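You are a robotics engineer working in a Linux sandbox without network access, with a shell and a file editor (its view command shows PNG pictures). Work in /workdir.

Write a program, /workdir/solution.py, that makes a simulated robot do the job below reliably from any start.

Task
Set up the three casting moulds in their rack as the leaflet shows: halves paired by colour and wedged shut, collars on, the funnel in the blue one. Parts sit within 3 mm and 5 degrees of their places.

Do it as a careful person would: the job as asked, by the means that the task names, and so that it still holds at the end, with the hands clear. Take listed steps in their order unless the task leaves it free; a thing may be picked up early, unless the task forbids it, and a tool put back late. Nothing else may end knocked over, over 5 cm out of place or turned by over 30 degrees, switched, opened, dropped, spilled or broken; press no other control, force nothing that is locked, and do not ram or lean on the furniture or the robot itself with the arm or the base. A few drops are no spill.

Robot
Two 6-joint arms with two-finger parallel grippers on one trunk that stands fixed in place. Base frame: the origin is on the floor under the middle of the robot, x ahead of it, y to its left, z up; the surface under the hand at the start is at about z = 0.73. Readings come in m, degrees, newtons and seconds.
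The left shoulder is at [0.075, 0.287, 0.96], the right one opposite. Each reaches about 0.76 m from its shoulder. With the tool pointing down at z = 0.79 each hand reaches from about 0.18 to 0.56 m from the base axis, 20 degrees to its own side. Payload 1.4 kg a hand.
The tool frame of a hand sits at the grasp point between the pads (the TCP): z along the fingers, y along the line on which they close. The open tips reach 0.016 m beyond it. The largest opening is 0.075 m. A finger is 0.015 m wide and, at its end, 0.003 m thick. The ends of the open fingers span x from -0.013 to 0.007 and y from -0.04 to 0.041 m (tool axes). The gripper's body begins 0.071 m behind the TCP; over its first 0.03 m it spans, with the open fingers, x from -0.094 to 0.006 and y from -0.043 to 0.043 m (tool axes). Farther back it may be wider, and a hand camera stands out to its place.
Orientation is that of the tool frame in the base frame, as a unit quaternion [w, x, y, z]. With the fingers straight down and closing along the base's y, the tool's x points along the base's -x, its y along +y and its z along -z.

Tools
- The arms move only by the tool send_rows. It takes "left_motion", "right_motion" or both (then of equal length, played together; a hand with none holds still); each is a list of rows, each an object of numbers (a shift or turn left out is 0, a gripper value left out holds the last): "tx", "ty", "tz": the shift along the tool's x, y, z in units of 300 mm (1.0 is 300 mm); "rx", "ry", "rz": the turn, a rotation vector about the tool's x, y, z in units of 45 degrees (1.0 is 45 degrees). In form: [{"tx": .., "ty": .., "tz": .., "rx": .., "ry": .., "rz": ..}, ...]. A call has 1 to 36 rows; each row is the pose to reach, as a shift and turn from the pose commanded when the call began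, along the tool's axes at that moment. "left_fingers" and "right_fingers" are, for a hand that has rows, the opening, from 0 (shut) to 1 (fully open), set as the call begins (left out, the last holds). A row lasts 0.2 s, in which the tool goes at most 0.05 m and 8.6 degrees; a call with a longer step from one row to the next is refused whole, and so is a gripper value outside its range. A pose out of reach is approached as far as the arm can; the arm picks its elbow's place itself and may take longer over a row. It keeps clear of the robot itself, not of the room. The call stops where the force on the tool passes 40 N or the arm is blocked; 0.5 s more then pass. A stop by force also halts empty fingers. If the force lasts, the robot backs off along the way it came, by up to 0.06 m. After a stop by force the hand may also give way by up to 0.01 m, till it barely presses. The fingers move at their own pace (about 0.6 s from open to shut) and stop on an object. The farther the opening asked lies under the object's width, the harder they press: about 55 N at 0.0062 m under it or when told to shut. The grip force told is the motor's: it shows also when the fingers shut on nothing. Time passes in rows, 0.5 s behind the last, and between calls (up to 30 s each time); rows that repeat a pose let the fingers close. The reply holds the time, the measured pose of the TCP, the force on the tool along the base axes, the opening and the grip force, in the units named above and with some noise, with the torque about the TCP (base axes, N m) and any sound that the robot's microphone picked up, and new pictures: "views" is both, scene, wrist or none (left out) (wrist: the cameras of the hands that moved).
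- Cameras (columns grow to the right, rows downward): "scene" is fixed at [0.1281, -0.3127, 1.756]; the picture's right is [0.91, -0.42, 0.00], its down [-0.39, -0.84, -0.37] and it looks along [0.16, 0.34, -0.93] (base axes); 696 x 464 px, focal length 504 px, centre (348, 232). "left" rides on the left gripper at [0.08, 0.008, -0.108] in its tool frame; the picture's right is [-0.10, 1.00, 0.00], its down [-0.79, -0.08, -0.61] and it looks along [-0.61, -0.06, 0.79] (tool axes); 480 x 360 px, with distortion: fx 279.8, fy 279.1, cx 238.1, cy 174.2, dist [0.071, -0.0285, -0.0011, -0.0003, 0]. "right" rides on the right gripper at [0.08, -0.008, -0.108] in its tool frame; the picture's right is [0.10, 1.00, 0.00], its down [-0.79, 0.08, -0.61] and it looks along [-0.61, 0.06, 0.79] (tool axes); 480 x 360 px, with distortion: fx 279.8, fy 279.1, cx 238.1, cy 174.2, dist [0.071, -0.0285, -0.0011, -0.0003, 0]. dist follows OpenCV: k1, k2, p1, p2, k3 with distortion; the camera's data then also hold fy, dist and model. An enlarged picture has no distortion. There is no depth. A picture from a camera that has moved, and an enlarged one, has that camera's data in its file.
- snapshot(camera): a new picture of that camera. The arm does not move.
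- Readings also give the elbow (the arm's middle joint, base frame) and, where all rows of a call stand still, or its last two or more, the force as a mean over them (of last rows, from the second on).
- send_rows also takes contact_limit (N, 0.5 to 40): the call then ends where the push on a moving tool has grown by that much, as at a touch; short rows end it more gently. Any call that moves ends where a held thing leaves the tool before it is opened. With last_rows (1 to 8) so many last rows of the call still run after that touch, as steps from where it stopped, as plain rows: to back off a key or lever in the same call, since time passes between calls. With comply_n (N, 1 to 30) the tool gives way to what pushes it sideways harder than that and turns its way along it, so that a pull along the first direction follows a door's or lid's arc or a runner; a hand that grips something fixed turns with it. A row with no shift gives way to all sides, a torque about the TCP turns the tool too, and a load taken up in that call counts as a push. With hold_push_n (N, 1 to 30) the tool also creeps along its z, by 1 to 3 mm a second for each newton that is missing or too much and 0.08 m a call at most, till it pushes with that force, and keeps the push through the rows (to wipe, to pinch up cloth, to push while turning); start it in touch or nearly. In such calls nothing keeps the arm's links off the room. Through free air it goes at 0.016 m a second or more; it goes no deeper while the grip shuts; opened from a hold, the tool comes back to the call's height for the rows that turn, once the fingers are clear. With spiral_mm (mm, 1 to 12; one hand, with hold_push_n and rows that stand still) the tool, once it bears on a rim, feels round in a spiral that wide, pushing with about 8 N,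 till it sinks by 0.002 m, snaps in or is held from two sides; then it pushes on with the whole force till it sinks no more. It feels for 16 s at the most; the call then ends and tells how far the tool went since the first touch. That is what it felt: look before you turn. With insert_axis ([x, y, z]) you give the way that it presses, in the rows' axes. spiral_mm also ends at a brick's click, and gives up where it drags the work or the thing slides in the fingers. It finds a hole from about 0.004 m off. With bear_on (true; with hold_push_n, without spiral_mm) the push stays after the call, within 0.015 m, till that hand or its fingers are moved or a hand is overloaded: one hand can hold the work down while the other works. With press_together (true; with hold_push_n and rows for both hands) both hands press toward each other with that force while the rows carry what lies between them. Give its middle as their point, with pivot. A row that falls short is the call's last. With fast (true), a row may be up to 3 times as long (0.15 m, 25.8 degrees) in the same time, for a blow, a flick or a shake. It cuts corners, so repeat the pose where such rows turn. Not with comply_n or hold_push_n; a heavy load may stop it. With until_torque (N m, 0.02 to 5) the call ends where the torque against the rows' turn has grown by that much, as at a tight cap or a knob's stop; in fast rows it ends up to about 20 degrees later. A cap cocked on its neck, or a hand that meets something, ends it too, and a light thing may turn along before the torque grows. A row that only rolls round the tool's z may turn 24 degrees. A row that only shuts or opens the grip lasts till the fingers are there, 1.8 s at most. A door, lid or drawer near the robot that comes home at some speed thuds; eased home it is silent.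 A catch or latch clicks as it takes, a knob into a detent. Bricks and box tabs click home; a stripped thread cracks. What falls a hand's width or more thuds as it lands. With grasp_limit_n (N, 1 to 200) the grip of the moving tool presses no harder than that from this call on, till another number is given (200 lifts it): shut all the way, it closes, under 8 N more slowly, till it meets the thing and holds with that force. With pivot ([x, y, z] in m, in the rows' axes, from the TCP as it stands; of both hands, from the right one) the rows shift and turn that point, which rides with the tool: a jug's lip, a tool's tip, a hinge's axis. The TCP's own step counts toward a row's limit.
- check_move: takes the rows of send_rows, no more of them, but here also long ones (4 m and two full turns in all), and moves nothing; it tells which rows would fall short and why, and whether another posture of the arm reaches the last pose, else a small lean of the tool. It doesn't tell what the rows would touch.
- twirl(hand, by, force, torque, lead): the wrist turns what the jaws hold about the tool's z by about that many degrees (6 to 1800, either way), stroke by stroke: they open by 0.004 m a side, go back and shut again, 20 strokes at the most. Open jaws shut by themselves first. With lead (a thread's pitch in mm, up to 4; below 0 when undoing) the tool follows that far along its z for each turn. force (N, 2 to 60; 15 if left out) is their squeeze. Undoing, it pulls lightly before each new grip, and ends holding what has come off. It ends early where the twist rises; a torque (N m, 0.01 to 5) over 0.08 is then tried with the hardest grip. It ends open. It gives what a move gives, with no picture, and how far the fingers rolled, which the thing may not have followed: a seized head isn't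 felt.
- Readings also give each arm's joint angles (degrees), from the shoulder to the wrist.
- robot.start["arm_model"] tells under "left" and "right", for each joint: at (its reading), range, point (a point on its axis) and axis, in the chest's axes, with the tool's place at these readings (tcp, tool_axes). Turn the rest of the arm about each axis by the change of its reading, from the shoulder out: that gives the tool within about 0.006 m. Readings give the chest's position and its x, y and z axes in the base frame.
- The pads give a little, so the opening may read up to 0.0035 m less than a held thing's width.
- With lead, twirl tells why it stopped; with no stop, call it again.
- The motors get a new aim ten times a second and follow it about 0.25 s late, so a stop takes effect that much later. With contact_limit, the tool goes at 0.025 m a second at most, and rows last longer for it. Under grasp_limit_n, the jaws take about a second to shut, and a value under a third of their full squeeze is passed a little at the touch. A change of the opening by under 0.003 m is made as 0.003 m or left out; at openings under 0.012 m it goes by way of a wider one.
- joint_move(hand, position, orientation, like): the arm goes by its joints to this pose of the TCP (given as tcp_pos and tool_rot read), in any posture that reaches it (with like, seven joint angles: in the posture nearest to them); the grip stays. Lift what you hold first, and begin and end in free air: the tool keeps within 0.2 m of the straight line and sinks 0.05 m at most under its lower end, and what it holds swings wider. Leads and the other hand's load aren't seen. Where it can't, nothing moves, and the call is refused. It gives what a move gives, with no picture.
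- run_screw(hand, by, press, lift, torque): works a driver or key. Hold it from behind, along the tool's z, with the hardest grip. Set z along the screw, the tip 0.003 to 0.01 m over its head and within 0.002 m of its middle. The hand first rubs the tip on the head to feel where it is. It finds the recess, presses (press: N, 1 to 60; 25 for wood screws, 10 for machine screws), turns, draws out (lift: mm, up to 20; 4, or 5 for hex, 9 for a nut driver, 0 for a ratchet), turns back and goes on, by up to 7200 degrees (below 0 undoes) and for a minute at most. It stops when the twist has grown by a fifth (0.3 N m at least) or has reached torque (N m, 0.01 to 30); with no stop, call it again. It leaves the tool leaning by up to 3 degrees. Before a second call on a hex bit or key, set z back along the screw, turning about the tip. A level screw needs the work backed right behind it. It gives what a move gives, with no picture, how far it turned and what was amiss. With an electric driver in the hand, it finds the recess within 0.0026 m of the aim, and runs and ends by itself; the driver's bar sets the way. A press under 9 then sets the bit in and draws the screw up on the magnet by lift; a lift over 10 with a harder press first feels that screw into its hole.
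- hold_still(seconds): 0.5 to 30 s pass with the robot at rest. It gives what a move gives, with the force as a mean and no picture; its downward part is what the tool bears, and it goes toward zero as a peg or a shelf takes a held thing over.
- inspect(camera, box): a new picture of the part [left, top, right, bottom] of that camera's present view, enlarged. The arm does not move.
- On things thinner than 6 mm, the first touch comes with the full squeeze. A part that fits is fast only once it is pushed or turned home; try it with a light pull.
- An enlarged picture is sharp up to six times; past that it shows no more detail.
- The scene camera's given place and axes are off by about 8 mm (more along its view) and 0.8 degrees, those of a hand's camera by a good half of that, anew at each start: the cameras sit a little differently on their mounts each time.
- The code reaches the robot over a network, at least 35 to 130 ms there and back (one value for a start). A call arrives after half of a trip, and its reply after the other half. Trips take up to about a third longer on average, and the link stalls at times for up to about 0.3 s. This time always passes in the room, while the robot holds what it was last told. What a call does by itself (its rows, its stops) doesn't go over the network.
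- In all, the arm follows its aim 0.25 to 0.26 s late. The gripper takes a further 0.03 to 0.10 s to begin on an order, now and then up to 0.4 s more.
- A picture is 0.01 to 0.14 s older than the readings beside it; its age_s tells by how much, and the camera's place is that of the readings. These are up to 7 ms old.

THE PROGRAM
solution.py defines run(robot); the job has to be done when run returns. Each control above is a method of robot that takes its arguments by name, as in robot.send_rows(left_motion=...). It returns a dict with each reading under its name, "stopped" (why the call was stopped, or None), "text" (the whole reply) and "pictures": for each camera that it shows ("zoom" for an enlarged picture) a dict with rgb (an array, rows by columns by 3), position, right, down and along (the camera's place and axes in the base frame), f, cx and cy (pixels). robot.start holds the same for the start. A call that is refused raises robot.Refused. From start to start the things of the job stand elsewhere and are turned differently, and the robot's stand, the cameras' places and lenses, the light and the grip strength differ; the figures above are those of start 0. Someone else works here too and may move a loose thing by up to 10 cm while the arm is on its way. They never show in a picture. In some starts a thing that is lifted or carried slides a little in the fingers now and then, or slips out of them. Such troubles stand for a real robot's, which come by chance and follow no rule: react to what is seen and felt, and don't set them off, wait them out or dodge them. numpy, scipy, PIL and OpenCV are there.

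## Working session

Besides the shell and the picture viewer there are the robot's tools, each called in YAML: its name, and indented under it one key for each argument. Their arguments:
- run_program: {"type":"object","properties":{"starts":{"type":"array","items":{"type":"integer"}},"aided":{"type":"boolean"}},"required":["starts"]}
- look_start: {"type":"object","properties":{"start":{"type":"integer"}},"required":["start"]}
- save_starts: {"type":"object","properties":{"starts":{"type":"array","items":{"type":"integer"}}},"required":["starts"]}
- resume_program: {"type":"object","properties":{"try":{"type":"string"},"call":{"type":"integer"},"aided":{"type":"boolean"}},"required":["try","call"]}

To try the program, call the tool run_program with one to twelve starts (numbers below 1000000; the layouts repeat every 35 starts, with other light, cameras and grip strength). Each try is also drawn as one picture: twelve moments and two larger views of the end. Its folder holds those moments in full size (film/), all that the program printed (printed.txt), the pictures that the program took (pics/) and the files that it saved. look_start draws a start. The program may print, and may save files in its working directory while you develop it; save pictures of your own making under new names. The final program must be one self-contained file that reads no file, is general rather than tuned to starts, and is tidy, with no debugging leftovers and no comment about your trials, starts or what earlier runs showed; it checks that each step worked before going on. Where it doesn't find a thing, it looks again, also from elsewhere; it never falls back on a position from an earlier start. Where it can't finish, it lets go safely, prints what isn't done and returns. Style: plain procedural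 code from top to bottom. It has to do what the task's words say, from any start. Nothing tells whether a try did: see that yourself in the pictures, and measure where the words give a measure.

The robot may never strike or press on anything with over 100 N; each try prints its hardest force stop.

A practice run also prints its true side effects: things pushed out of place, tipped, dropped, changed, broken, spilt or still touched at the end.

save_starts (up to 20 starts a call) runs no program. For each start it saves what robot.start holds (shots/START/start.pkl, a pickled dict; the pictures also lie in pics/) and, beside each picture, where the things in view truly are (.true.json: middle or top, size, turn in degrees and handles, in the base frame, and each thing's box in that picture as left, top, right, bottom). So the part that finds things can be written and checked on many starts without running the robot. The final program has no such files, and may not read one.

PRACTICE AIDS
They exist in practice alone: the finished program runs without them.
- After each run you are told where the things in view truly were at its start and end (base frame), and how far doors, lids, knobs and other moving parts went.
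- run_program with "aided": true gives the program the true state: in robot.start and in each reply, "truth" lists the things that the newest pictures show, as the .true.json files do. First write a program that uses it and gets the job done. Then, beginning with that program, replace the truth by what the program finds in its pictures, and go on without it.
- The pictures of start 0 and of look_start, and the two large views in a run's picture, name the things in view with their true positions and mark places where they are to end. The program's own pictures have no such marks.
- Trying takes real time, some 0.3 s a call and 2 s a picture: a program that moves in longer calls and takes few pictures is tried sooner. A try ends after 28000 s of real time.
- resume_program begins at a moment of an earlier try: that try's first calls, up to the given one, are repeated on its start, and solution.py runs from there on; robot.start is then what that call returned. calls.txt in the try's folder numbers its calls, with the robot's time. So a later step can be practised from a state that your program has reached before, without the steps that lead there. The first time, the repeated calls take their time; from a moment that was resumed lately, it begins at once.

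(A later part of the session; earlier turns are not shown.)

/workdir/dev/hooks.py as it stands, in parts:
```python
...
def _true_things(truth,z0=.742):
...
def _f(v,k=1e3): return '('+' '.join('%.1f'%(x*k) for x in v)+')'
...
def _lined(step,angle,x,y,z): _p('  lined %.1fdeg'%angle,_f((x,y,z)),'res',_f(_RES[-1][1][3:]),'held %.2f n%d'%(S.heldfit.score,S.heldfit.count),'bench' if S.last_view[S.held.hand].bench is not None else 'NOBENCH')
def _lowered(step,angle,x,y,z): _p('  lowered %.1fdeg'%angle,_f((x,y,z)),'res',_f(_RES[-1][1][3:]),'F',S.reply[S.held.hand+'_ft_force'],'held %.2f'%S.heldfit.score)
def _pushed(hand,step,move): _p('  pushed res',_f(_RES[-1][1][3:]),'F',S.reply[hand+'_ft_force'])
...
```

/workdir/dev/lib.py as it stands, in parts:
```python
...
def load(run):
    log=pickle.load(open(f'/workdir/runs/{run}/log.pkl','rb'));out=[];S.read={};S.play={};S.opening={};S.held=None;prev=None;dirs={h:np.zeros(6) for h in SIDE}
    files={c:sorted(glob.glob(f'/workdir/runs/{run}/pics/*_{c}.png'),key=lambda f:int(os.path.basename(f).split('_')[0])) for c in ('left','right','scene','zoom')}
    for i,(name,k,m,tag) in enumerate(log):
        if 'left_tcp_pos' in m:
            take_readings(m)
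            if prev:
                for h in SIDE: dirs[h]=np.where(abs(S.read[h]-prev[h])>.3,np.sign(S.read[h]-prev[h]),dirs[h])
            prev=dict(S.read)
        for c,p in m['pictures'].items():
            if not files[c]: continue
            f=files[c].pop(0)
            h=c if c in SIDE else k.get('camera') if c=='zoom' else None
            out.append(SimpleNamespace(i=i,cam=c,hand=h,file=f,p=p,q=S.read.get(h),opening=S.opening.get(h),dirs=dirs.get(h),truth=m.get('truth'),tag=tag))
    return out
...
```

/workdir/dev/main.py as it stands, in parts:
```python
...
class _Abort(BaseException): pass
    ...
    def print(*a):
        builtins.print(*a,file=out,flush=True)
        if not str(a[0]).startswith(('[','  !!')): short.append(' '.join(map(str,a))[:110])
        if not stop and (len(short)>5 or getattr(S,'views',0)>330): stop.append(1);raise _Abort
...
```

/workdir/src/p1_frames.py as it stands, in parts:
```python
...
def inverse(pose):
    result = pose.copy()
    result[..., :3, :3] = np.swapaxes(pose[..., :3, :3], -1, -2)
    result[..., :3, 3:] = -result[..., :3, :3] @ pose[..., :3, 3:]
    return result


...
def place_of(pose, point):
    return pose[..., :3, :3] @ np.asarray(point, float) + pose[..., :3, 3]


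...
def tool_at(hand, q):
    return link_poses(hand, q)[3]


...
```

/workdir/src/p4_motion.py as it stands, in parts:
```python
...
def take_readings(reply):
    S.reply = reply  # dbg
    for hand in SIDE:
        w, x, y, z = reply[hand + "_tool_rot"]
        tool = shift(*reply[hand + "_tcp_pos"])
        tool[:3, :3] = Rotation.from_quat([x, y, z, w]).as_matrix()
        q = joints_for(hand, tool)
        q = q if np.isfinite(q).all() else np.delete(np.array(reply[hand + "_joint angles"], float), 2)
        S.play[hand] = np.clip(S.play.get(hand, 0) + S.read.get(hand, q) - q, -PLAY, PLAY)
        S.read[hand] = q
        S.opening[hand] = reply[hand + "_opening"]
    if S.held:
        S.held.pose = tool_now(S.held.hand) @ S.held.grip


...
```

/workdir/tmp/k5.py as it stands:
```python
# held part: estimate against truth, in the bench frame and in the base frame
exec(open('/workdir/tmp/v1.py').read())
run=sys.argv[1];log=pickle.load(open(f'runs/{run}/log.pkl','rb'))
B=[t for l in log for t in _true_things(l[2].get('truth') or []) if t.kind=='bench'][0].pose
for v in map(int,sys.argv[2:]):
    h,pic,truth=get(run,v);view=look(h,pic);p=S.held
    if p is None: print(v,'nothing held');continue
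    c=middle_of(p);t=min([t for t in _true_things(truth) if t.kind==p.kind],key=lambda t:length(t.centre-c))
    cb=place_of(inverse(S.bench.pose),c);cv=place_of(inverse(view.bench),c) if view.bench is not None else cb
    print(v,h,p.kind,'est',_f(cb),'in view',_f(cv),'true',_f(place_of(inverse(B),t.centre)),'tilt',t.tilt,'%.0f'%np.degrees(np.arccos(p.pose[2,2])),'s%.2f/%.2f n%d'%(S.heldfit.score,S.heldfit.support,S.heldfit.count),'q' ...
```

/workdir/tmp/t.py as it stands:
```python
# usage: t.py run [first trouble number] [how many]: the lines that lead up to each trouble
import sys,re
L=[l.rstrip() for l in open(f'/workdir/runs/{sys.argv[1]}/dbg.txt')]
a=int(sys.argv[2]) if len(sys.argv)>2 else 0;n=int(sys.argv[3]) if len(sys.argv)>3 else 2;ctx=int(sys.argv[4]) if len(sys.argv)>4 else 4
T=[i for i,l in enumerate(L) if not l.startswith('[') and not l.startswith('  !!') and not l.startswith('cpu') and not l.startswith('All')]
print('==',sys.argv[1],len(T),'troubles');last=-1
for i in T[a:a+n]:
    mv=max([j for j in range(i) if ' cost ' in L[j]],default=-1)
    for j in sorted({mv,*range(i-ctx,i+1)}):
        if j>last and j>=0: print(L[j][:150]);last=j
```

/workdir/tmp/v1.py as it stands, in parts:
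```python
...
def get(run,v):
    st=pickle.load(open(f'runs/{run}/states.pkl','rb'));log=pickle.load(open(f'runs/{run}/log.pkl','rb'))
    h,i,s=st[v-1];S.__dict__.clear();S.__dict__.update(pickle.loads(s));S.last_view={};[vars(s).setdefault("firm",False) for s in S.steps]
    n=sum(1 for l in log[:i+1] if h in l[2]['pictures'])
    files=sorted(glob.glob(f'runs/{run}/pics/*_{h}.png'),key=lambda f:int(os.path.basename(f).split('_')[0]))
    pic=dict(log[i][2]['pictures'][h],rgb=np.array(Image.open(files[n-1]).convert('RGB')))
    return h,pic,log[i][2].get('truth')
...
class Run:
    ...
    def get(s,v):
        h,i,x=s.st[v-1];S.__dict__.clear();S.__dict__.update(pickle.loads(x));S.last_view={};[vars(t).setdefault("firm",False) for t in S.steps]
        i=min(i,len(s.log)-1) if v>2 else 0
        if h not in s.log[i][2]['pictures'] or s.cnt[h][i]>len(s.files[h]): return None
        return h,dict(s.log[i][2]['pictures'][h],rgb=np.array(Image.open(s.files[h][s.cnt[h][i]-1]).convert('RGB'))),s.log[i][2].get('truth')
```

run_program:
  starts: [14,16,23,24,8,1]
  aided: true

```text
start 14: the program ran to its end; ended at 839 s after 537 calls; force stops 0; side effects: none; picture: runs/021_start14/film.png
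truly, at the start (base frame, m): blue-striped mould half middle [0.436, 0.358, 0.784], turned 5.0 degrees; blue-striped mould half middle [0.331, -0.177, 0.784], turned -159.0 degrees; wooden wedge middle [0.206, 0.155, 0.777], turned -90.0 degrees; pouring collar middle [0.282, 0.364, 0.755], turned 5.0 degrees; green-striped mould half middle [0.47, 0.125, 0.784], turned 4.0 degrees; green-striped mould half middle [0.266, 0.079, 0.784], turned 127.0 degrees; wooden wedge middle [0.206, 0.08, 0.777], turned -90.0 degrees; pouring collar middle [0.259, 0.19, 0.755], turned -144.0 degrees; yellow-striped mould half middle [0.311, 0.278, 0.784], turned 1.0 degrees; yellow-striped mould half middle [0.426, -0.198, 0.784], turned -170.0 degrees; wooden wedge middle [0.224, -0.077, 0.746], turned 46.0 degrees; pouring collar middle [0.304, -0.113, 0.755], turned 162.0 degrees; slip funnel middle [0.251, -0.232, 0.772], turned 7.0 degrees; casting rack middle [0.369, 0.08, 0.777], turned -90.0 degrees; casting mould board middle [0.325, 0.08, 0.748], turned -90.0 degrees; casting mould leaflet middle [0.636, 0.111, 0.863], turned -93.0 degrees
truly, at the end (base frame, m): blue-striped mould half middle [0.363, 0.18, 0.804], turned 90.0 degrees; blue-striped mould half middle [0.388, 0.18, 0.804], turned -90.0 degrees; wooden wedge middle [0.338, 0.08, 0.801], turned -90.0 degrees; pouring collar middle [0.376, 0.08, 0.852], turned 105.0 degrees; green-striped mould half middle [0.363, 0.081, 0.804], turned 90.0 degrees; green-striped mould half middle [0.388, 0.08, 0.804], turned -90.0 degrees; wooden wedge middle [0.338, 0.18, 0.8], turned -90.0 degrees; pouring collar middle [0.376, -0.019, 0.852], turned 145.0 degrees; yellow-striped mould half middle [0.388, -0.019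, 0.804], turned -90.0 degrees; yellow-striped mould half middle [0.363, -0.019, 0.804], turned 90.0 degrees; wooden wedge middle [0.338, -0.021, 0.799], turned -90.0 degrees; pouring collar middle [0.376, 0.18, 0.852], turned 43.0 degrees; slip funnel middle [0.375, 0.179, 0.875], turned 84.0 degrees
back half of the green mould: the left arm stopped short (stopped in row 6 (left hand): the held thing left th
All three moulds are set up.
cpu 151 views 173 troubles 1

start 16: the program ran to its end; ended at 1008 s after 593 calls; force stops 0; side effects: none; picture: runs/021_start16/film.png
truly, at the start (base frame, m): blue-striped mould half middle [0.356, 0.574, 0.784], turned -94.0 degrees; blue-striped mould half middle [0.355, -0.176, 0.784], turned -14.0 degrees; wooden wedge middle [0.225, 0.326, 0.746], turned 98.0 degrees; pouring collar middle [0.297, 0.511, 0.755], turned 105.0 degrees; green-striped mould half middle [0.266, 0.582, 0.784], turned -89.0 degrees; green-striped mould half middle [0.247, -0.109, 0.784], turned 113.0 degrees; wooden wedge middle [0.206, 0.18, 0.777], turned -90.0 degrees; pouring collar middle [0.298, 0.402, 0.755], turned 86.0 degrees; yellow-striped mould half middle [0.41, 0.449, 0.784], turned 112.0 degrees; yellow-striped mould half middle [0.472, 0.224, 0.784], turned -63.0 degrees; wooden wedge middle [0.206, 0.105, 0.777], turned -90.0 degrees; pouring collar middle [0.267, 0.038, 0.755], turned 114.0 degrees; slip funnel middle [0.25, -0.185, 0.773], turned -90.0 degrees; casting rack middle [0.369, 0.18, 0.777], turned -90.0 degrees; casting mould board middle [0.325, 0.18, 0.748], turned -90.0 degrees; casting mould leaflet middle [0.632, 0.27, 0.863], turned -89.0 degrees
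truly, at the end (base frame, m): blue-striped mould half middle [0.388, 0.281, 0.804], turned -90.0 degrees; blue-striped mould half middle [0.363, 0.281, 0.804], turned 90.0 degrees; wooden wedge middle [0.338, 0.079, 0.8], turned -90.0 degrees; pouring collar middle [0.375, 0.28, 0.852], turned -60.0 degrees; green-striped mould half middle [0.388, 0.181, 0.804], turned -90.0 degrees; green-striped mould half middle [0.363, 0.181, 0.804], turned 90.0 degrees; wooden wedge middle [0.338, 0.182, 0.801], turned -90.0 degrees; pouring collar middle [0.376, 0.18, 0.852], turned 167.0 degrees; yellow-striped mould half middle [0.363, 0.081, 0.804], turned 90.0 degrees; yellow-striped mould half middle [0.388, 0.081, 0.804], turned -90.0 degrees; wooden wedge middle [0.338, 0.281, 0.801], turned -90.0 degrees; pouring collar middle [0.375, 0.08, 0.852], turned -67.0 degrees; slip funnel middle [0.375, 0.28, 0.875], turned 8.0 degrees
wedge of the yellow mould: the left arm stopped short (stopped in row 1 (left hand): the held thing left the t
All three moulds are set up.
cpu 223 views 187 troubles 1

start 23: the program ran to its end; ended at 942 s after 548 calls; force stops 0; side effects: none; picture: runs/021_start23/film.png
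truly, at the start (base frame, m): blue-striped mould half middle [0.41, 0.458, 0.784], turned -27.0 degrees; blue-striped mould half middle [0.372, -0.144, 0.784], turned -179.0 degrees; wooden wedge middle [0.206, 0.155, 0.777], turned -90.0 degrees; pouring collar middle [0.284, 0.419, 0.755], turned 57.0 degrees; green-striped mould half middle [0.382, 0.364, 0.784], turned 59.0 degrees; green-striped mould half middle [0.441, -0.204, 0.784], turned 27.0 degrees; wooden wedge middle [0.206, 0.08, 0.777], turned -90.0 degrees; pouring collar middle [0.255, 0.3, 0.755], turned -90.0 degrees; yellow-striped mould half middle [0.257, 0.195, 0.784], turned -79.0 degrees; yellow-striped mould half middle [0.473, -0.12, 0.784], turned 123.0 degrees; wooden wedge middle [0.24, -0.064, 0.746], turned -59.0 degrees; pouring collar middle [0.255, -0.16, 0.755], turned -90.0 degrees; slip funnel middle [0.285, -0.299, 0.772], turned -156.0 degrees; casting rack middle [0.369, 0.08, 0.777], turned -90.0 degrees; casting mould board middle [0.325, 0.08, 0.748], turned -90.0 degrees; casting mould leaflet middle [0.636, 0.084, 0.863], turned -89.0 degrees
truly, at the end (base frame, m): blue-striped mould half middle [0.388, 0.179, 0.804], turned -90.0 degrees; blue-striped mould half middle [0.363, 0.179, 0.804], turned 90.0 degrees; wooden wedge middle [0.338, 0.18, 0.8], turned -90.0 degrees; pouring collar middle [0.376, 0.079, 0.852], turned 71.0 degrees; green-striped mould half middle [0.363, 0.08, 0.804], turned 90.0 degrees; green-striped mould half middle [0.388, 0.079, 0.804], turned -90.0 degrees; wooden wedge middle [0.338, 0.081, 0.801], turned -90.0 degrees; pouring collar middle [0.376, 0.18, 0.852], turned 78.0 degrees; yellow-striped mould half middle [0.388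, -0.02, 0.804], turned -90.0 degrees; yellow-striped mould half middle [0.363, -0.02, 0.804], turned 90.0 degrees; wooden wedge middle [0.338, -0.02, 0.801], turned -90.0 degrees; pouring collar middle [0.375, -0.02, 0.852], turned 89.0 degrees; slip funnel middle [0.376, 0.18, 0.875], turned -79.0 degrees
front half of the blue mould: the right hand met something on its way
All three moulds are set up.
cpu 170 views 174 troubles 1

start 24: the program ran to its end; ended at 890 s after 532 calls; force stops 0; side effects: none; picture: runs/021_start24/film.png
truly, at the start (base frame, m): blue-striped mould half middle [0.491, 0.679, 0.784], turned -14.0 degrees; blue-striped mould half middle [0.59, -0.016, 0.784], turned 134.0 degrees; wooden wedge middle [0.306, 0.355, 0.777], turned -90.0 degrees; pouring collar middle [0.387, 0.613, 0.755], turned -143.0 degrees; green-striped mould half middle [0.578, 0.565, 0.784], turned -103.0 degrees; green-striped mould half middle [0.479, -0.022, 0.784], turned -156.0 degrees; wooden wedge middle [0.306, 0.28, 0.777], turned -90.0 degrees; pouring collar middle [0.393, 0.519, 0.755], turned 35.0 degrees; yellow-striped mould half middle [0.369, 0.439, 0.784], turned -45.0 degrees; yellow-striped mould half middle [0.451, -0.129, 0.784], turned 2.0 degrees; wooden wedge middle [0.359, 0.167, 0.746], turned -30.0 degrees; pouring collar middle [0.375, 0.078, 0.755], turned -173.0 degrees; slip funnel middle [0.392, -0.038, 0.76], turned -88.0 degrees
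truly, at the end (base frame, m): blue-striped mould half middle [0.488, 0.38, 0.804], turned -90.0 degrees; blue-striped mould half middle [0.463, 0.38, 0.804], turned 90.0 degrees; wooden wedge middle [0.438, 0.379, 0.801], turned -90.0 degrees; pouring collar middle [0.476, 0.279, 0.852], turned -176.0 degrees; green-striped mould half middle [0.488, 0.279, 0.804], turned -90.0 degrees; green-striped mould half middle [0.463, 0.28, 0.804], turned 90.0 degrees; wooden wedge middle [0.438, 0.28, 0.8], turned -90.0 degrees; pouring collar middle [0.476, 0.38, 0.852], turned 38.0 degrees; yellow-striped mould half middle [0.488, 0.18, 0.804], turned -90.0 degrees; yellow-striped mould half middle [0.463, 0.18, 0.804], turned 90.0 degrees; wooden wedge middle [0.438, 0.18, 0.8], turned -90.0 degrees; pouring collar middle [0.476, 0.179, 0.852], turned 23.0 degrees; slip funnel middle [0.476, 0.38, 0.875], turned -162.0 degrees
All three moulds are set up.
cpu 191 views 167 troubles 0

start 8: the program ran to its end; ended at 1029 s after 607 calls; force stops 0; side effects: none; picture: runs/021_start8/film.png
truly, at the start (base frame, m): blue-striped mould half middle [0.321, 0.305, 0.784], turned -84.0 degrees; blue-striped mould half middle [0.396, -0.239, 0.784], turned 142.0 degrees; wooden wedge middle [0.206, 0.155, 0.777], turned -90.0 degrees; pouring collar middle [0.28, 0.399, 0.755], turned -37.0 degrees; green-striped mould half middle [0.37, 0.425, 0.784], turned 85.0 degrees; green-striped mould half middle [0.264, 0.113, 0.784], turned 171.0 degrees; wooden wedge middle [0.206, 0.08, 0.777], turned -90.0 degrees; pouring collar middle [0.248, 0.314, 0.755], turned -136.0 degrees; yellow-striped mould half middle [0.566, 0.359, 0.744], turned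 117.0 degrees; yellow-striped mould half middle [0.469, -0.083, 0.784], turned 87.0 degrees; wooden wedge middle [0.206, 0.005, 0.777], turned -90.0 degrees; pouring collar middle [0.26, -0.111, 0.755], turned -150.0 degrees; slip funnel middle [0.296, -0.247, 0.76], turned -49.0 degrees; casting rack middle [0.369, 0.08, 0.777], turned -90.0 degrees; casting mould board middle [0.325, 0.08, 0.748], turned -90.0 degrees; casting mould leaflet middle [0.617, -0.057, 0.863], turned -90.0 degrees
truly, at the end (base frame, m): blue-striped mould half middle [0.388, 0.18, 0.804], turned -90.0 degrees; blue-striped mould half middle [0.363, 0.18, 0.804], turned 90.0 degrees; wooden wedge middle [0.338, -0.021, 0.8], turned -90.0 degrees; pouring collar middle [0.376, -0.021, 0.852], turned 175.0 degrees; green-striped mould half middle [0.363, 0.081, 0.804], turned 90.0 degrees; green-striped mould half middle [0.388, 0.081, 0.804], turned -90.0 degrees; wooden wedge middle [0.338, 0.181, 0.8], turned -90.0 degrees; pouring collar middle [0.376, 0.081, 0.852], turned 18.0 degrees; yellow-striped mould half middle [0.388, -0.021, 0.804], turned -90.0 degrees; yellow-striped mould half middle [0.363, -0.02, 0.804], turned 90.0 degrees; wooden wedge middle [0.338, 0.08, 0.8], turned -90.0 degrees; pouring collar middle [0.375, 0.18, 0.852], turned -108.0 degrees; slip funnel middle [0.376, 0.181, 0.875], turned -59.0 degrees
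collar of the blue mould: the collar does not go into its seat
All three moulds are set up.
cpu 224 views 198 troubles 2

start 1: the program ran to its end; ended at 1302 s after 851 calls; force stops 0; side effects: none; picture: runs/021_start1/film.png
truly, at the start (base frame, m): blue-striped mould half middle [0.736, 0.14, 0.784], turned -45.0 degrees; blue-striped mould half middle [0.339, -0.277, 0.784], turned 115.0 degrees; wooden wedge middle [0.397, 0.105, 0.777], turned -135.0 degrees; pouring collar middle [0.684, 0.211, 0.755], turned 154.0 degrees; green-striped mould half middle [0.482, 0.133, 0.784], turned -85.0 degrees; green-striped mould half middle [0.223, -0.299, 0.784], turned -107.0 degrees; wooden wedge middle [0.344, 0.052, 0.777], turned -135.0 degrees; pouring collar middle [0.564, 0.232, 0.755], turned -64.0 degrees; yellow-striped mould half middle [0.655, 0.15, 0.784], turned 120.0 degrees; yellow-striped mould half middle [0.284, -0.365, 0.784], turned 17.0 degrees; wooden wedge middle [0.291, -0.001, 0.777], turned -135.0 degrees; pouring collar middle [0.281, -0.088, 0.755], turned -115.0 degrees; slip funnel middle [0.242, -0.215, 0.76], turned 115.0 degrees; casting rack middle [0.459, -0.063, 0.777], turned -135.0 degrees; casting mould board middle [0.428, -0.032, 0.748], turned -135.0 degrees; casting mould leaflet middle [0.595, -0.319, 0.863], turned -138.0 degrees
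truly, at the end (base frame, m): blue-striped mould half middle [0.526, 0.011, 0.804], turned 45.0 degrees; blue-striped mould half middle [0.544, -0.006, 0.804], turned -135.0 degrees; wooden wedge middle [0.51, 0.03, 0.801], turned -135.0 degrees; pouring collar middle [0.684, 0.211, 0.755], turned 154.0 degrees; green-striped mould half middle [0.473, -0.077, 0.804], turned -135.0 degrees; green-striped mould half middle [0.455, -0.059, 0.804], turned 45.0 degrees; wooden wedge middle [0.438, -0.041, 0.8], turned -135.0 degrees; pouring collar middle [0.565, 0.232, 0.755], turned -64.0 degrees; yellow-striped mould half middle [0.385, -0.129, 0.804], turned 45.0 degrees; yellow-striped mould half middle [0.403, -0.147, 0.804], turned -135.0 degrees; wooden wedge middle [0.366, -0.113, 0.8], turned -135.0 degrees; pouring collar middle [0.282, -0.088, 0.755], turned -115.0 degrees; slip funnel middle [0.242, -0.215, 0.76], turned 115.0 degrees; casting rack middle [0.46, -0.064, 0.777], turned -135.0 degrees; casting mould board middle [0.428, -0.032, 0.748], turned -135.0 degrees; casting mould leaflet middle [0.595, -0.319, 0.863], turned -138.0 degrees
wedge of the yellow mould: not in its place
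ABORT
cpu 214 views 272 troubles 6
```

```bash
cd /workdir && for r in 14 16 23 8; do python tmp/t.py 021_start$r 0 3 7; done; python tmp/t.py 021_start1 0 6 6
```

```text
== 021_start14 1 troubles
[68 v28]   pushed res (0.5 -0.1 2.9) F [-0.9, -0.6, 0.4]
[73 v29]   CHECK back half b (-1.5 -0.2 0.5) (-0.0 0.0 0.1) e0.38 u0.36 s0.79 n114 TRUE (-2.0 -0.0 -0.5) 0
[73 v29] back half green left final cost 0.2 from (-103.9 -2.0 0.5) w58 tilt 12>12
[75 v30]   pick 0.035 seen 0.85 (-0.4 -2.1 2.0) 0.9deg gap 9.0
[77 v31]   pick 0.0 seen 0.81 (-0.6 -2.4 1.9) 1.0deg gap 8.7
[80 v31]   grip 57.8 of 58.0, 35N res (0.7 0.6 0.4)
  !! 81 stopped in row 6 (left hand): the held thing left the tool; the commanded pose is now the measured one ['stopped in row 6 (left hand): the hel
back half of the green mould: the left arm stopped short (stopped in row 6 (left hand): the held thing left the tool; the commanded pose is now the me
== 021_start16 1 troubles
[325 v106] wedge DRAG cost  left (10.0 90.0 0.0) (60.0 100.0 0.0)
[340 v109] wedge DRAG cost  left (20.0 20.0 0.0) (40.0 20.0 0.0)
[355 v112] wedge yellow left VIA (6.5 -67.0 111.9) cost 14.2 from (-88.3 262.6 7.7) w40 tilt 9>9
[357 v113]   pick 0.035 seen 0.81 (-0.4 0.3 0.2) 0.0deg gap 5.5
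[359 v114]   pick 0.0 seen 0.93 (0.3 0.3 0.2) 0.4deg gap 5.4
[362 v114]   grip 39.2 of 40.0, 29N res (-0.8 -0.0 -1.1)
  !! 365 stopped in row 1 (left hand): the held thing left the tool; the commanded pose is now the measured one ['stopped in row 1 (left hand): the he
wedge of the yellow mould: the left arm stopped short (stopped in row 1 (left hand): the held thing left the tool; the commanded pose is now the measu
== 021_start23 1 troubles
[109 v38]   pushed res (0.7 0.5 2.9) F [-4.2, 2.5, -0.9]
[110 v38]   pushed res (0.3 0.1 4.5) F [0.0, -0.4, 0.3]
[115 v39]   CHECK back half y (-0.2 -0.0 0.4) (-0.1 -0.0 -0.2) e0.10 u0.42 s0.82 n117 TRUE (-1.0 0.0 -0.5) 0
[115 v39] front half blue right final cost 1.3 from (3.4 -226.3 -0.1) w58 tilt 30>30
[118 v40]   pick 0.035 seen 0.70 (0.0 -1.1 -0.3) 0.3deg gap 22.8
[120 v41]   pick 0.0 seen 0.93 (0.8 -0.2 -0.9) 0.3deg gap 22.2
[123 v41]   grip 57.7 of 58.0, 34N res (-1.4 0.3 -1.3)
front half of the blue mould: the right hand met something on its way
== 021_start8 2 troubles
[110 v41]   grip 58.0 of 58.0, 33N res (-1.2 0.5 -1.4)
[118 v44]   lined 0.5deg (-1.3 1.0 4.4) res (0.6 -0.1 -1.4) held 0.76 n108 bench
[120 v45]   lowered 0.3deg (0.3 0.9 -4.2) res (-0.7 0.2 6.1) F [-2.7, -0.1, 10.5] held 0.75
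[125 v46] back half yellow left VIA (-10.0 -220.0 0.0) cost 9.4 from (-72.0 229.0 15.0) w58 tilt 24>66
[127 v47]   pick 0.035 seen 0.98 (-0.7 0.3 2.8) 0.3deg gap 6.8
[129 v48]   pick 0.0 seen 0.97 (-0.4 -0.2 3.3) 0.3deg gap 7.1
[132 v48]   grip 57.8 of 58.0, 33N res (0.6 0.3 0.5)
back half of the yellow mould: the left hand met something on its way
[436 v140] collar blue left final cost 1.2 from (-88.7 323.9 0.6) w39 tilt 6>6
[468 v152]   lined 0.2deg (-1.1 -0.2 -0.2) res (1.0 0.3 -0.2) held 0.79 n77 bench
[470 v153]   lined 0.1deg (0.1 -0.8 -0.3) res (-0.3 0.5 0.3) held 0.82 n77 bench
[472 v154]   lowered 0.7deg (-1.4 -1.0 -7.0) res (1.3 0.3 8.0) F [-0.3, -1.1, 6.9] held 0.80
[475 v155]   lined 0.7deg (-0.3 -0.2 -0.6) res (0.2 0.3 0.4) held 0.80 n77 bench
[477 v156]   lowered 0.6deg (-2.7 -0.2 -8.4) res (1.8 -0.3 8.1) F [0.7, -2.0, 6.3] held 0.77
[480 v157]   lined 0.8deg (0.6 -0.2 0.9) res (0.1 0.7 0.5) held 0.80 n78 bench
[482 v158]   lowered 2.0deg (1.1 0.8 -5.1) res (0.3 0.0 6.4) F [-0.5, -0.9, 5.8] held 0.80
collar of the blue mould: the collar does not go into its seat
== 021_start1 6 troubles
[279 v93] wedge blue left final cost 2.4 from (-153.0 2.0 1.5) w40 tilt 36>36
[322 v106]   lined 0.7deg (0.1 -0.4 -0.3) res (-0.1 0.0 -0.2) held 0.93 n71 bench
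[327 v107]   lowered 2.3deg (-4.9 -1.1 -12.5) res (2.8 -1.2 12.5) F [-5.6, 2.4, 6.5] held 0.98
[330 v108]   lined 1.5deg (1.7 -1.2 0.4) res (0.3 0.2 -0.0) held 0.95 n71 bench
[332 v109]   lined 0.2deg (1.0 -1.2 -1.4) res (0.1 0.9 1.5) held 0.94 n71 bench
[334 v110]   lined 0.3deg (-0.5 1.1 -0.6) res (-0.1 -0.6 0.8) held 0.94 n71 bench
[339 v111]   lowered 1.0deg (-4.2 -0.1 -9.4) res (2.2 -1.6 10.7) F [1.3, -0.5, 4.9] held 0.97
wedge of the blue mould: the wedge does not go into its seat
[360 v117] wedge blue left final cost 2.3 from (-152.2 76.2 1.6) w40 tilt 36>36
[409 v133]   lined 0.4deg (1.6 0.9 2.0) res (-1.0 0.4 -1.7) held 0.83 n71 bench
[411 v134]   lined 0.5deg (-1.4 -0.7 -2.0) res (0.9 -0.7 1.4) held 0.93 n71 bench
[416 v135]   lowered 0.7deg (-4.5 -1.1 -8.0) res (1.8 -0.9 10.0) F [-0.9, 0.5, 5.2] held 0.95
[419 v136]   lined 0.6deg (1.5 0.1 0.3) res (-0.1 -0.3 -0.9) held 0.92 n71 bench
[421 v137]   lined 0.2deg (-0.2 -0.8 -1.6) res (0.9 0.4 1.4) held 0.94 n71 bench
[426 v138]   lowered 1.7deg (-4.8 -1.6 -9.7) res (1.9 -1.4 10.6) F [-1.2, 1.0, 5.0] held 0.95
wedge of the blue mould: the wedge does not go into its seat
[505 v163] wedge green right final cost 2.1 from (-152.8 -76.0 1.8) w40 tilt 12>12
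[568 v184]   lined 1.1deg (3.3 0.1 -0.3) res (-1.6 2.0 0.7) held 0.54 n54 bench
[570 v185]   lined 2.1deg (4.9 -0.1 1.8) res (-1.5 1.3 -0.1) held 0.52 n46 bench
[572 v186]   lined 0.5deg (3.5 0.4 2.2) res (-2.3 2.2 -2.7) held 0.60 n51 bench
[574 v187]   lined 0.3deg (3.3 -0.5 -0.9) res (-1.7 2.8 1.0) held 0.58 n54 bench
[576 v188]   lined 0.4deg (3.3 -0.1 -1.2) res (-2.0 2.3 0.9) held 0.61 n55 bench
[580 v189]   lowered 0.4deg (2.2 -2.2 -19.6) res (1.4 0.5 6.7) F [-0.7, 2.2, 3.9] held 0.82
wedge of the green mould: the wedge does not go into its seat
[651 v210] wedge yellow right final cost 1.5 from (-153.1 -76.9 2.5) w40 tilt 0>0
[701 v226]   lined 1.6deg (2.4 1.6 -0.5) res (-0.5 -0.3 -1.7) held 0.92 n51 bench
[703 v227]   lined 0.4deg (1.0 -0.4 -1.3) res (-0.4 0.5 1.2) held 0.92 n54 bench
[708 v228]   lowered 0.7deg (-1.1 -3.2 -9.8) res (2.0 0.3 13.1) F [-1.0, 0.6, 6.8] held 0.94
[711 v229]   lined 0.9deg (2.3 1.1 -1.3) res (-0.8 -0.1 -0.8) held 0.92 n56 bench
[713 v230]   lined 0.6deg (-0.1 0.7 0.1) res (0.2 0.3 0.3) held 0.92 n54 bench
[718 v231]   lowered 0.2deg (-1.0 -2.8 -8.3) res (1.8 0.5 11.3) F [-0.8, 0.0, 5.5] held 0.90
wedge of the yellow mould: the wedge does not go into its seat
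[741 v238] wedge yellow right final cost 1.8 from (-164.2 -75.4 -0.2) w40 tilt 11>12
[778 v250]   lined 1.1deg (-0.5 -0.3 0.4) res (-0.2 0.4 0.1) held 0.84 n54 bench
[783 v251]   lowered 2.1deg (-3.3 -2.2 -9.5) res (2.0 -0.3 11.9) F [-0.2, -0.7, 5.6] held 0.91
[786 v252]   lined 1.1deg (0.4 0.1 -2.0) res (0.0 -0.5 0.4) held 0.81 n55 bench
[791 v253]   lowered 1.8deg (-0.6 -1.1 -6.8) res (1.1 -0.4 8.1) F [-0.7, 0.8, 5.2] held 0.94
[794 v254]   lined 0.8deg (0.9 0.2 1.2) res (-0.0 0.2 -0.3) held 0.76 n55 bench
[799 v255]   lowered 1.4deg (0.6 -0.4 -11.8) res (1.2 -0.5 11.4) F [-1.4, -0.1, 6.0] held 0.80
wedge of the yellow mould: the wedge does not go into its seat
[821 v262] wedge yellow right final cost 2.0 from (-155.5 -75.0 0.0) w40 tilt 0>0
[836 v267]   lined 2.0deg (-0.5 -0.1 -0.7) res (1.0 -1.2 0.3) held 0.89 n49 bench
[840 v268]   lowered 1.9deg (-0.3 0.8 3.1) res (-0.5 0.2 -0.8) F [-2.8, -1.2, 1.0] held 0.96
[845 v269]   CHECK wedge y (-0.0 -0.0 5.0) (0.0 0.0 -0.0) e0.13 u1.36 UNSEEN m0 TRUE (0.1 -1.1 0.0) 0
[847 v270]   CHECK wedge y (-0.4 -2.3 4.1) (-1.5 0.0 -0.1) e1.05 u0.70 s0.53 n48 TRUE (0.1 -1.1 0.0) 0
[849 v271]   CHECK wedge y (-0.4 -2.3 3.4) (-1.4 0.0 -0.1) e1.07 u0.67 s0.50 n13 TRUE (0.1 -1.1 0.0) 0
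[851 v272]   CHECK wedge y (-0.4 -2.3 3.4) (-1.4 0.0 -0.1) e1.07 u0.67 UNSEEN m0 TRUE (0.1 -1.1 0.0) 0
wedge of the yellow mould: not in its place
```

```bash
cd /workdir && sed -n '/^\[279 /,/^\[360 /p' runs/021_start1/dbg.txt | cut -c1-130; python tmp/k5.py 021_start1 104 105 106 107 110 111 227 228 254 255 267 268 | cut -c1-150; python - <<'E'
exec(open('/workdir/tmp/v1.py').read().replace("'v1' in","'zz' in"))
R=Run('021_start1')
for v in (93,107,111,228,255,268):
    g=R.get(v);print(v,[(t.kind[0],_f(place_of(inverse(R.B),t.centre)),t.tilt) for t in _true_things(g[2]) if t.kind=='half'])
E
```

```text
[279 v93]   CHECK front half y (0.3 0.3 1.1) (-0.2 -0.1 -0.1) e0.28 u0.52 s0.56 n137 TRUE (-0.4 0.3 -0.5) 0
[279 v93] wedge blue left final cost 2.4 from (-153.0 2.0 1.5) w40 tilt 36>36
[281 v94]   pick 0.035 seen 0.93 (-0.7 -1.3 1.0) 0.6deg gap 17.7
[283 v95]   pick 0.0 seen 0.88 (-0.5 -1.4 1.1) 1.1deg gap 17.8
[286 v95]   grip 39.3 of 40.0, 28N res (-1.2 1.2 -2.2)
[294 v98]   lined 0.5deg (1.4 0.8 -0.5) res (-1.5 -0.0 0.0) held 0.94 n71 bench
[296 v99]   lined 0.2deg (-0.2 -0.1 0.0) res (0.6 -0.0 -0.6) held 0.94 n71 bench
[301 v100]   lowered 1.9deg (-4.9 -0.8 -11.1) res (2.4 -1.1 11.8) F [-0.3, 0.1, 5.0] held 0.98
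[304 v101]   lined 1.1deg (1.8 -0.1 -0.5) res (-0.5 -0.2 0.7) held 0.94 n71 bench
[306 v102]   lined 0.2deg (0.4 0.2 2.3) res (-0.2 -0.1 -2.1) held 0.93 n71 bench
[311 v103]   lowered 1.5deg (-3.9 -0.6 -10.2) res (2.6 -1.5 10.9) F [2.1, -0.8, 3.5] held 0.97
[314 v104]   lined 1.3deg (0.9 -0.4 -0.4) res (0.2 0.2 -0.0) held 0.94 n71 bench
[319 v105]   lowered 0.7deg (-3.3 -1.4 -7.2) res (2.7 -1.5 9.0) F [-1.4, 0.5, 4.1] held 0.96
[322 v106]   lined 0.7deg (0.1 -0.4 -0.3) res (-0.1 0.0 -0.2) held 0.93 n71 bench
[327 v107]   lowered 2.3deg (-4.9 -1.1 -12.5) res (2.8 -1.2 12.5) F [-5.6, 2.4, 6.5] held 0.98
[330 v108]   lined 1.5deg (1.7 -1.2 0.4) res (0.3 0.2 -0.0) held 0.95 n71 bench
[332 v109]   lined 0.2deg (1.0 -1.2 -1.4) res (0.1 0.9 1.5) held 0.94 n71 bench
[334 v110]   lined 0.3deg (-0.5 1.1 -0.6) res (-0.1 -0.6 0.8) held 0.94 n71 bench
[339 v111]   lowered 1.0deg (-4.2 -0.1 -9.4) res (2.2 -1.6 10.7) F [1.3, -0.5, 4.9] held 0.97
wedge of the blue mould: the wedge does not go into its seat
[349 v114]   lined 0.6deg (2.6 0.5 2.6) res (-2.4 0.2 -3.1) held 0.75 n71 bench
[351 v115]   lined 0.8deg (1.1 -0.3 0.6) res (-0.1 0.2 -0.3) held 0.86 n71 bench
[355 v116]   lowered 1.0deg (-4.1 -0.9 -3.7) res (2.0 -1.3 5.9) F [-2.0, 0.6, 7.6] held 0.75
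[360 v117]   CHECK back half b (-1.2 0.4 0.6) (0.3 0.3 0.5) e0.30 u0.60 UNSEEN m0 TRUE (0.1 -0.3 -0.5) 0
104 left wedge est (-34.5 100.8 102.2) in view (-33.9 100.3 103.6) true (-33.9 100.4 102.0) tilt 1 1 s0.94/0.94 n71 q [ 28.  37.  86.  23.  81. -14.] 
105 left wedge est (-30.0 101.6 59.5) in view (-30.1 101.2 60.3) true (-30.4 101.1 59.0) tilt 0 1 s0.96/0.96 n21 q [ 28.  40.  90.  14.  81. -14.] off
106 left wedge est (-34.6 100.5 102.4) in view (-34.3 100.3 103.2) true (-34.6 99.7 102.0) tilt 1 1 s0.93/0.93 n71 q [ 28.  35.  88.  20.  80. -13.] o
107 left wedge est (-30.4 101.5 63.9) in view (-30.5 100.9 65.1) true (-31.8 101.1 63.0) tilt 1 2 s0.98/0.98 n38 q [ 28.  39.  92.  11.  80. -13.] off
110 left wedge est (-33.6 98.9 102.9) in view (-33.3 98.9 103.6) true (-33.2 98.3 102.0) tilt 0 0 s0.94/0.94 n71 q [ 28.  35.  88.  20.  80. -13.] off
111 left wedge est (-29.6 99.2 61.9) in view (-30.1 99.9 62.2) true (-31.1 100.4 61.0) tilt 0 1 s0.97/0.97 n23 q [ 28.  39.  93.  11.  80. -13.] off [
227 right wedge est (-34.3 -99.2 105.2) in view (-34.6 -99.5 104.4) true (-32.5 -99.0 103.0) tilt 2 1 s0.92/0.92 n54 q [ 41.  22. 101.  55.  96. -95.]
228 right wedge est (-32.8 -97.2 65.9) in view (-32.8 -97.1 62.8) true (-31.1 -97.6 63.0) tilt 1 1 s0.94/0.94 n13 q [ 42.  26. 106.  46.  97. -94.] of
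254 right wedge est (-34.3 -99.2 103.5) in view (-34.5 -99.5 101.9) true (-32.5 -99.0 102.0) tilt 1 1 s0.76/0.76 n55 q [ 46.  25. 102.  53. 105. -90.]
255 right wedge est (-33.5 -98.6 65.3) in view (-33.0 -99.6 65.0) true (-31.1 -99.0 63.0) tilt 1 1 s0.80/0.87 n34 q [ 46.  29. 106.  45. 105. -90.] of
267 right wedge est (-31.5 -99.9 104.8) in view (-32.4 -99.6 104.0) true (-30.4 -99.7 104.0) tilt 0 2 s0.89/0.89 n49 q [ 37.  23.  98.  59.  88. -99.]
268 right wedge est (-32.2 -100.1 66.4) in view (-32.4 -100.7 64.2) true (-30.4 -101.1 64.0) tilt 0 2 s0.96/0.96 n13 q [ 37.  26. 103.  51.  87. -99.]
93 [('h', '(-6.4 99.7 62.0)', 0), ('h', '(18.4 100.4 62.0)', 0), ('h', '(19.1 -0.7 62.0)', 0), ('h', '(-6.4 -0.7 62.0)', 0), ('h', '(-6.4 -99.7 62.0)', 0), ('h', '(17.7 -99.7 62.0)', 0)]
107 [('h', '(-6.4 99.7 62.0)', 0), ('h', '(19.1 99.7 62.0)', 0), ('h', '(19.1 -0.7 62.0)', 0), ('h', '(-6.4 -0.7 62.0)', 0), ('h', '(-6.4 -99.7 62.0)', 0), ('h', '(17.7 -99.7 62.0)', 0)]
111 [('h', '(-6.4 99.7 62.0)', 0), ('h', '(19.1 99.7 62.0)', 0), ('h', '(19.1 -0.7 62.0)', 0), ('h', '(-6.4 -0.7 62.0)', 0), ('h', '(-6.4 -99.7 62.0)', 0), ('h', '(17.7 -99.7 62.0)', 0)]
228 [('h', '(-4.9 99.7 62.0)', 0), ('h', '(19.8 100.4 62.0)', 0), ('h', '(19.8 -0.0 62.0)', 0), ('h', '(-5.7 0.0 62.0)', 0), ('h', '(-5.7 -99.0 62.0)', 0), ('h', '(19.8 -99.0 62.0)', 0)]
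255 [('h', '(-4.9 99.7 62.0)', 0), ('h', '(19.8 100.4 62.0)', 0), ('h', '(19.8 -0.0 62.0)', 0), ('h', '(-5.7 0.0 62.0)', 0), ('h', '(-5.7 -99.0 62.0)', 0), ('h', '(19.8 -99.0 62.0)', 0)]
268 [('h', '(-4.9 99.7 62.0)', 0), ('h', '(19.8 100.4 62.0)', 0), ('h', '(19.8 -0.0 62.0)', 0), ('h', '(-5.7 0.0 62.0)', 0), ('h', '(-5.7 -99.0 62.0)', 0), ('h', '(19.8 -99.0 62.0)', 0)]
```

```bash
cd /workdir && sed -n '/^\[436 /,/^\[530 /p' runs/021_start8/dbg.txt | cut -c1-130 | head -50; python tmp/k5.py 021_start8 144 145 146 147 153 154 155 156 | cut -c1-150; python - <<'E'
exec(open('/workdir/tmp/v1.py').read().replace("'v1' in","'zz' in"))
R=Run('021_start8')
for v in (140,154):
    g=R.get(v);print(v,[(t.kind[0],_f(place_of(inverse(R.B),t.centre)),t.tilt) for t in _true_things(g[2]) if t.kind=='half'])
for run,a,b in (('021_start8',132,146),('021_start23',123,136)):
    R=Run(run)
    for i in range(a,b):
        n,k,m,aim=R.log[i]
        if 'left_tcp_pos' in m:
            h='left' if '8' in run else 'right';print(i,n,np.array(m[h+'_tcp_pos']),_f(tool_at(h,aim[h])[:3,3]) ,m[h+'_ft_force'],m[h+'_joint angles'])
        else: print(i,n)
E
```

```text
[436 v140]   CHECK wedge y (-0.5 -1.3 -0.9) (2.0 0.2 0.0) e0.47 u0.54 s0.80 n48 TRUE (-0.5 -1.0 -2.0) 1
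[436 v140] collar blue left final cost 1.2 from (-88.7 323.9 0.6) w39 tilt 6>6
[439 v141]   pick 0.035 seen 0.83 (0.2 -2.9 0.9) 0.2deg gap 15.1
[441 v142]   pick 0.0 seen 0.80 (1.1 -2.4 0.7) 0.2deg gap 14.9
[444 v142]   grip 37.8 of 39.0, 17N res (-0.9 0.4 -1.1)
[452 v145]   lined 0.2deg (-0.1 0.5 1.3) res (0.3 -0.4 -0.4) held 0.79 n77 bench
[454 v146]   lowered 0.2deg (0.9 0.2 -5.0) res (-1.2 0.6 5.5) F [-2.2, -0.2, 5.4] held 0.78
[457 v147]   lined 0.5deg (0.7 0.7 0.3) res (-0.7 -0.6 -0.6) held 0.83 n77 bench
[459 v148]   lined 0.3deg (0.1 -1.9 0.8) res (-0.5 0.3 -0.6) held 0.80 n77 bench
[461 v149]   lined 0.2deg (-0.2 0.0 1.3) res (-0.1 0.9 -1.2) held 0.78 n77 bench
[463 v150]   lowered 0.2deg (0.5 0.3 -5.5) res (-0.3 -0.1 6.5) F [-0.6, 0.3, 6.1] held 0.76
[466 v151]   lined 0.7deg (-0.2 1.2 0.6) res (0.6 -1.0 -0.3) held 0.81 n77 bench
[468 v152]   lined 0.2deg (-1.1 -0.2 -0.2) res (1.0 0.3 -0.2) held 0.79 n77 bench
[470 v153]   lined 0.1deg (0.1 -0.8 -0.3) res (-0.3 0.5 0.3) held 0.82 n77 bench
[472 v154]   lowered 0.7deg (-1.4 -1.0 -7.0) res (1.3 0.3 8.0) F [-0.3, -1.1, 6.9] held 0.80
[475 v155]   lined 0.7deg (-0.3 -0.2 -0.6) res (0.2 0.3 0.4) held 0.80 n77 bench
[477 v156]   lowered 0.6deg (-2.7 -0.2 -8.4) res (1.8 -0.3 8.1) F [0.7, -2.0, 6.3] held 0.77
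[480 v157]   lined 0.8deg (0.6 -0.2 0.9) res (0.1 0.7 0.5) held 0.80 n78 bench
[482 v158]   lowered 2.0deg (1.1 0.8 -5.1) res (0.3 0.0 6.4) F [-0.5, -0.9, 5.8] held 0.80
collar of the blue mould: the collar does not go into its seat
[492 v161]   lined 0.5deg (1.3 -1.9 0.0) res (-1.2 0.4 -0.7) held 0.61 n77 NOBENCH
[495 v162]   lowered 1.1deg (0.6 -2.3 -1.0) res (0.1 0.3 3.5) F [-0.9, -1.1, 5.4] held 0.61
[500 v163] collar blue left final cost 1.1 from (-121.2 234.4 0.6) w39 tilt 6>6
[502 v164]   pick 0.035 seen 0.81 (1.4 0.8 1.1) 0.1deg gap 15.3
[507 v166] collar blue left final cost 1.2 from (-108.9 -191.2 0.5) w39 tilt 6>6
[509 v167]   pick 0.035 seen 0.79 (-1.4 -0.9 -0.2) 0.1deg gap 13.3
[511 v168]   pick 0.0 seen 0.71 (-0.4 -0.8 0.4) 0.2deg gap 13.8
[514 v168]   grip 37.9 of 39.0, 17N res (-0.2 -0.5 0.7)
[522 v171]   lined 0.4deg (-1.4 1.0 1.3) res (0.8 -0.6 -0.4) held 0.77 n83 bench
[524 v172]   lined 0.2deg (-0.8 0.7 -0.7) res (0.9 -0.4 0.1) held 0.78 n84 bench
[526 v173]   lowered 7.7deg (-1.1 0.8 -3.5) res (2.5 -0.7 5.5) F [2.4, -0.8, 3.8] held 0.84
[531 v174]   CHECK collar b (0.2 0.6 0.1) (-0.1 -0.2 0.0) e0.20 u0.66 s0.83 n74 TRUE (-0.5 -0.0 -0.0) 0
[531 v174] collar green left final cost 1.0 from (-157.2 192.7 1.7) w39 tilt 17>18
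[533 v175]   pick 0.035 seen 0.93 (-1.1 -0.9 -0.1) 0.3deg gap 10.0
[535 v176]   pick 0.0 seen 0.91 (-0.5 -0.2 0.9) 0.6deg gap 10.6
[538 v176]   grip 37.5 of 39.0, 17N res (-2.3 -0.6 -1.2)
[546 v179]   lined 1.0deg (0.9 -0.9 1.2) res (-0.4 0.7 -0.6) held 0.76 n72 bench
[548 v180]   lined 0.3deg (-0.8 -0.1 0.1) res (0.6 0.6 -0.8) held 0.71 n73 bench
[550 v181]   lowered 0.3deg (0.3 0.6 -0.4) res (-0.5 0.0 1.0) F [-0.7, -0.9, 1.8] held 0.81
[555 v182]   CHECK collar g (-0.2 0.4 -0.1) (-0.1 -0.0 -0.0) e0.14 u0.71 s0.93 n60 TRUE (0.5 1.0 -0.0) 0
[555 v182] collar yellow left final cost 1.2 from (-71.9 323.6 0.5) w39 tilt 30>30
[557 v183]   pick 0.035 seen 0.92 (-0.4 -1.1 2.0) 0.1deg gap 17.1
[559 v184]   pick 0.0 seen 0.93 (-0.3 -0.9 2.6) 0.1deg gap 17.7
[562 v184]   grip 37.4 of 39.0, 16N res (-1.1 -0.9 0.0)
[570 v187]   lined 0.4deg (0.3 0.6 2.9) res (-0.1 -0.6 -1.6) held 0.89 n56 bench
[572 v188]   lowered 0.5deg (0.3 0.3 -0.2) res (-0.1 0.4 0.8) F [-1.3, -0.4, 1.4] held 0.93
[577 v189]   CHECK collar y (0.0 -1.0 0.1) (0.1 0.1 0.0) e0.34 u0.69 s0.90 n69 TRUE (0.5 -1.0 -0.0) 0
[577 v189] funnel blue right final cost 0.6 from (-93.5 -347.4 6.9) w56 tilt 18>48
[580 v190]   pick 0.035 seen 0.63 (1.3 -1.2 -0.9) 0.1deg gap 18.2
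[582 v191]   pick 0.0 seen 0.70 (1.9 0.4 -0.1) 0.1deg gap 19.0
144 left collar est (5.7 99.7 155.9) in view (4.2 99.2 155.7) true (5.0 100.0 156.0) tilt 2 1 s0.82/0.82 n77 q [  30.   12.  109.   57.   97. -105.] o
145 left collar est (8.4 99.6 123.9) in view (7.0 99.1 122.7) true (8.0 100.0 124.0) tilt 2 0 s0.79/0.79 n77 q [  30.   15.  113.   50.   98. -105.] o
146 left collar est (7.4 100.3 116.0) in view (5.9 99.3 115.1) true (7.0 100.0 116.0) tilt 2 0 s0.78/0.78 n77 q [  30.   15.  115.   48.   98. -105.] 
147 left collar est (7.3 99.6 123.9) in view (6.0 98.9 123.7) true (7.0 100.0 125.0) tilt 2 0 s0.83/0.83 n77 q [  30.   15.  114.   50.   98. -104.] o
153 left collar est (7.7 100.6 124.8) in view (6.6 100.5 124.3) true (8.0 101.0 125.0) tilt 2 0 s0.82/0.82 n77 q [  30.   15.  113.   50.   98. -104.]
154 left collar est (9.1 100.8 117.4) in view (8.0 100.6 117.0) true (9.0 101.0 118.0) tilt 3 1 s0.80/0.80 n77 q [  30.   16.  114.   48.   99. -104.]
155 left collar est (8.3 100.5 125.4) in view (7.0 99.8 124.6) true (8.0 100.0 125.0) tilt 2 1 s0.80/0.80 n77 q [  30.   15.  113.   51.   98. -104.] 
156 left collar est (10.5 100.4 118.9) in view (9.3 99.9 118.4) true (9.0 100.0 118.0) tilt 1 1 s0.77/0.77 n77 q [  30.   16.  114.   49.   99. -104.]
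140 [('h', '(19.0 100.0 62.0)', 0), ('h', '(-6.0 100.0 62.0)', 0), ('h', '(-6.0 1.0 62.0)', 0), ('h', '(19.0 1.0 62.0)', 0), ('h', '(19.0 -101.0 62.0)', 0), ('h', '(-6.0 -100.0 62.0)', 0)]
154 [('h', '(19.0 100.0 62.0)', 0), ('h', '(-6.0 100.0 62.0)', 0), ('h', '(-6.0 1.0 62.0)', 0), ('h', '(19.0 1.0 62.0)', 0), ('h', '(19.0 -101.0 62.0)', 0), ('h', '(-6.0 -100.0 62.0)', 0)]
132 send_rows [0.3765 0.3081 0.7769] (375.1 309.0 774.8) [-2.1, -0.6, 1.2] [-1.8, 57.7, 0.0, 76.3, 71.8, 90.0, 2.2]
133 send_rows [0.3797 0.3074 0.8586] (375.1 309.0 774.8) [-3.1, 0.3, -2.4] [-1.7, 49.3, 0.0, 71.6, 84.0, 89.9, 2.2]
134 snapshot
135 send_rows [ 0.3483 -0.1207  0.9176] (378.6 307.4 869.1) [1.0, 1.3, 1.2] [52.8, 19.8, 0.0, 119.8, -23.8, 81.3, -0.2]
136 snapshot
137 send_rows [ 0.3491 -0.1197  0.9058] (349.1 -126.1 924.0) [-1.4, 1.6, -0.9] [52.6, 21.3, 0.0, 119.7, -24.0, 81.2, -0.5]
138 hold_still [ 0.3492 -0.1197  0.9059] (353.6 -127.1 918.5) [-2.2, 1.0, -0.1] [52.6, 21.3, 0.0, 119.7, -24.0, 81.2, -0.5]
139 send_rows [ 0.347  -0.1167  0.9501] (353.6 -127.1 918.5) [0.2, 0.6, -4.6] [52.6, 15.5, 0.0, 114.9, -12.1, 81.3, -0.6]
140 snapshot
141 send_rows [ 0.3391 -0.1203  0.9176] (350.5 -121.9 971.4) [0.8, 1.0, -0.6] [53.9, 18.7, 0.0, 119.7, -21.1, 82.2, -0.1]
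142 snapshot
143 send_rows [ 0.3387 -0.1205  0.9069] (340.3 -125.4 923.7) [0.2, -0.3, -0.4] [53.9, 20.2, 0.0, 121.0, -24.0, 82.3, -0.2]
144 send_rows [ 0.3404 -0.1206  0.8421] (340.7 -125.4 913.5) [-1.2, 0.8, 2.4] [53.8, 30.7, 0.0, 124.3, -37.8, 82.2, -0.3]
145 send_rows [ 0.3397 -0.1211  0.8325] (342.0 -124.2 848.7) [-0.5, 0.0, 1.3] [53.9, 32.6, 0.0, 125.0, -40.9, 82.2, -0.4]
123 send_rows [ 0.368  -0.15    0.8159] (366.0 -148.3 813.9) [-1.4, -0.7, 1.4] [6.0, 24.7, 0.0, 126.3, 24.1, 61.8, 94.5]
124 send_rows [ 0.3665 -0.1513  0.9161] (366.0 -148.3 813.9) [-2.0, -0.8, -2.8] [5.9, 11.1, 0.0, 116.8, 47.5, 62.2, 94.5]
125 snapshot
126 send_rows [0.3633 0.1516 0.9978] (370.7 -149.4 923.9) [-0.4, 2.5, 0.0] [67.5, 48.4, 0.0, 42.0, 72.5, 114.3, -102.6]
127 send_rows [0.3291 0.1935 0.9501] (365.8 155.2 1001.0) [-2.9, -10.9, -2.6] [73.4, 56.1, 0.0, 39.9, 70.6, 118.8, -110.1]
128 snapshot
129 send_rows [0.3315 0.1912 0.9326] (332.5 196.4 953.5) [0.3, -0.7, -1.8] [73.0, 56.0, 0.0, 43.9, 67.4, 118.9, -110.3]
130 hold_still [0.3319 0.191  0.933 ] (338.5 191.9 947.7) [0.9, 2.4, -1.4] [73.0, 56.0, 0.0, 43.9, 67.4, 119.0, -110.3]
131 snapshot
132 send_rows [ 0.4579 -0.1695  0.9894] (338.5 191.9 947.7) [5.2, 0.0, 0.4] [4.3, 20.6, 0.0, 85.2, 58.9, 68.0, 69.5]
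133 send_rows [ 0.414  -0.2183  0.913 ] (460.1 -167.5 996.2) [0.7, 0.3, 0.6] [-5.4, 21.1, 0.0, 103.8, 55.2, 63.1, 83.4]
134 snapshot
135 send_rows [ 0.4127 -0.2172  0.9028] (415.2 -216.0 914.6) [-2.7, 0.3, -0.2] [-5.4, 22.1, 0.0, 105.1, 53.4, 62.5, 82.8]
```

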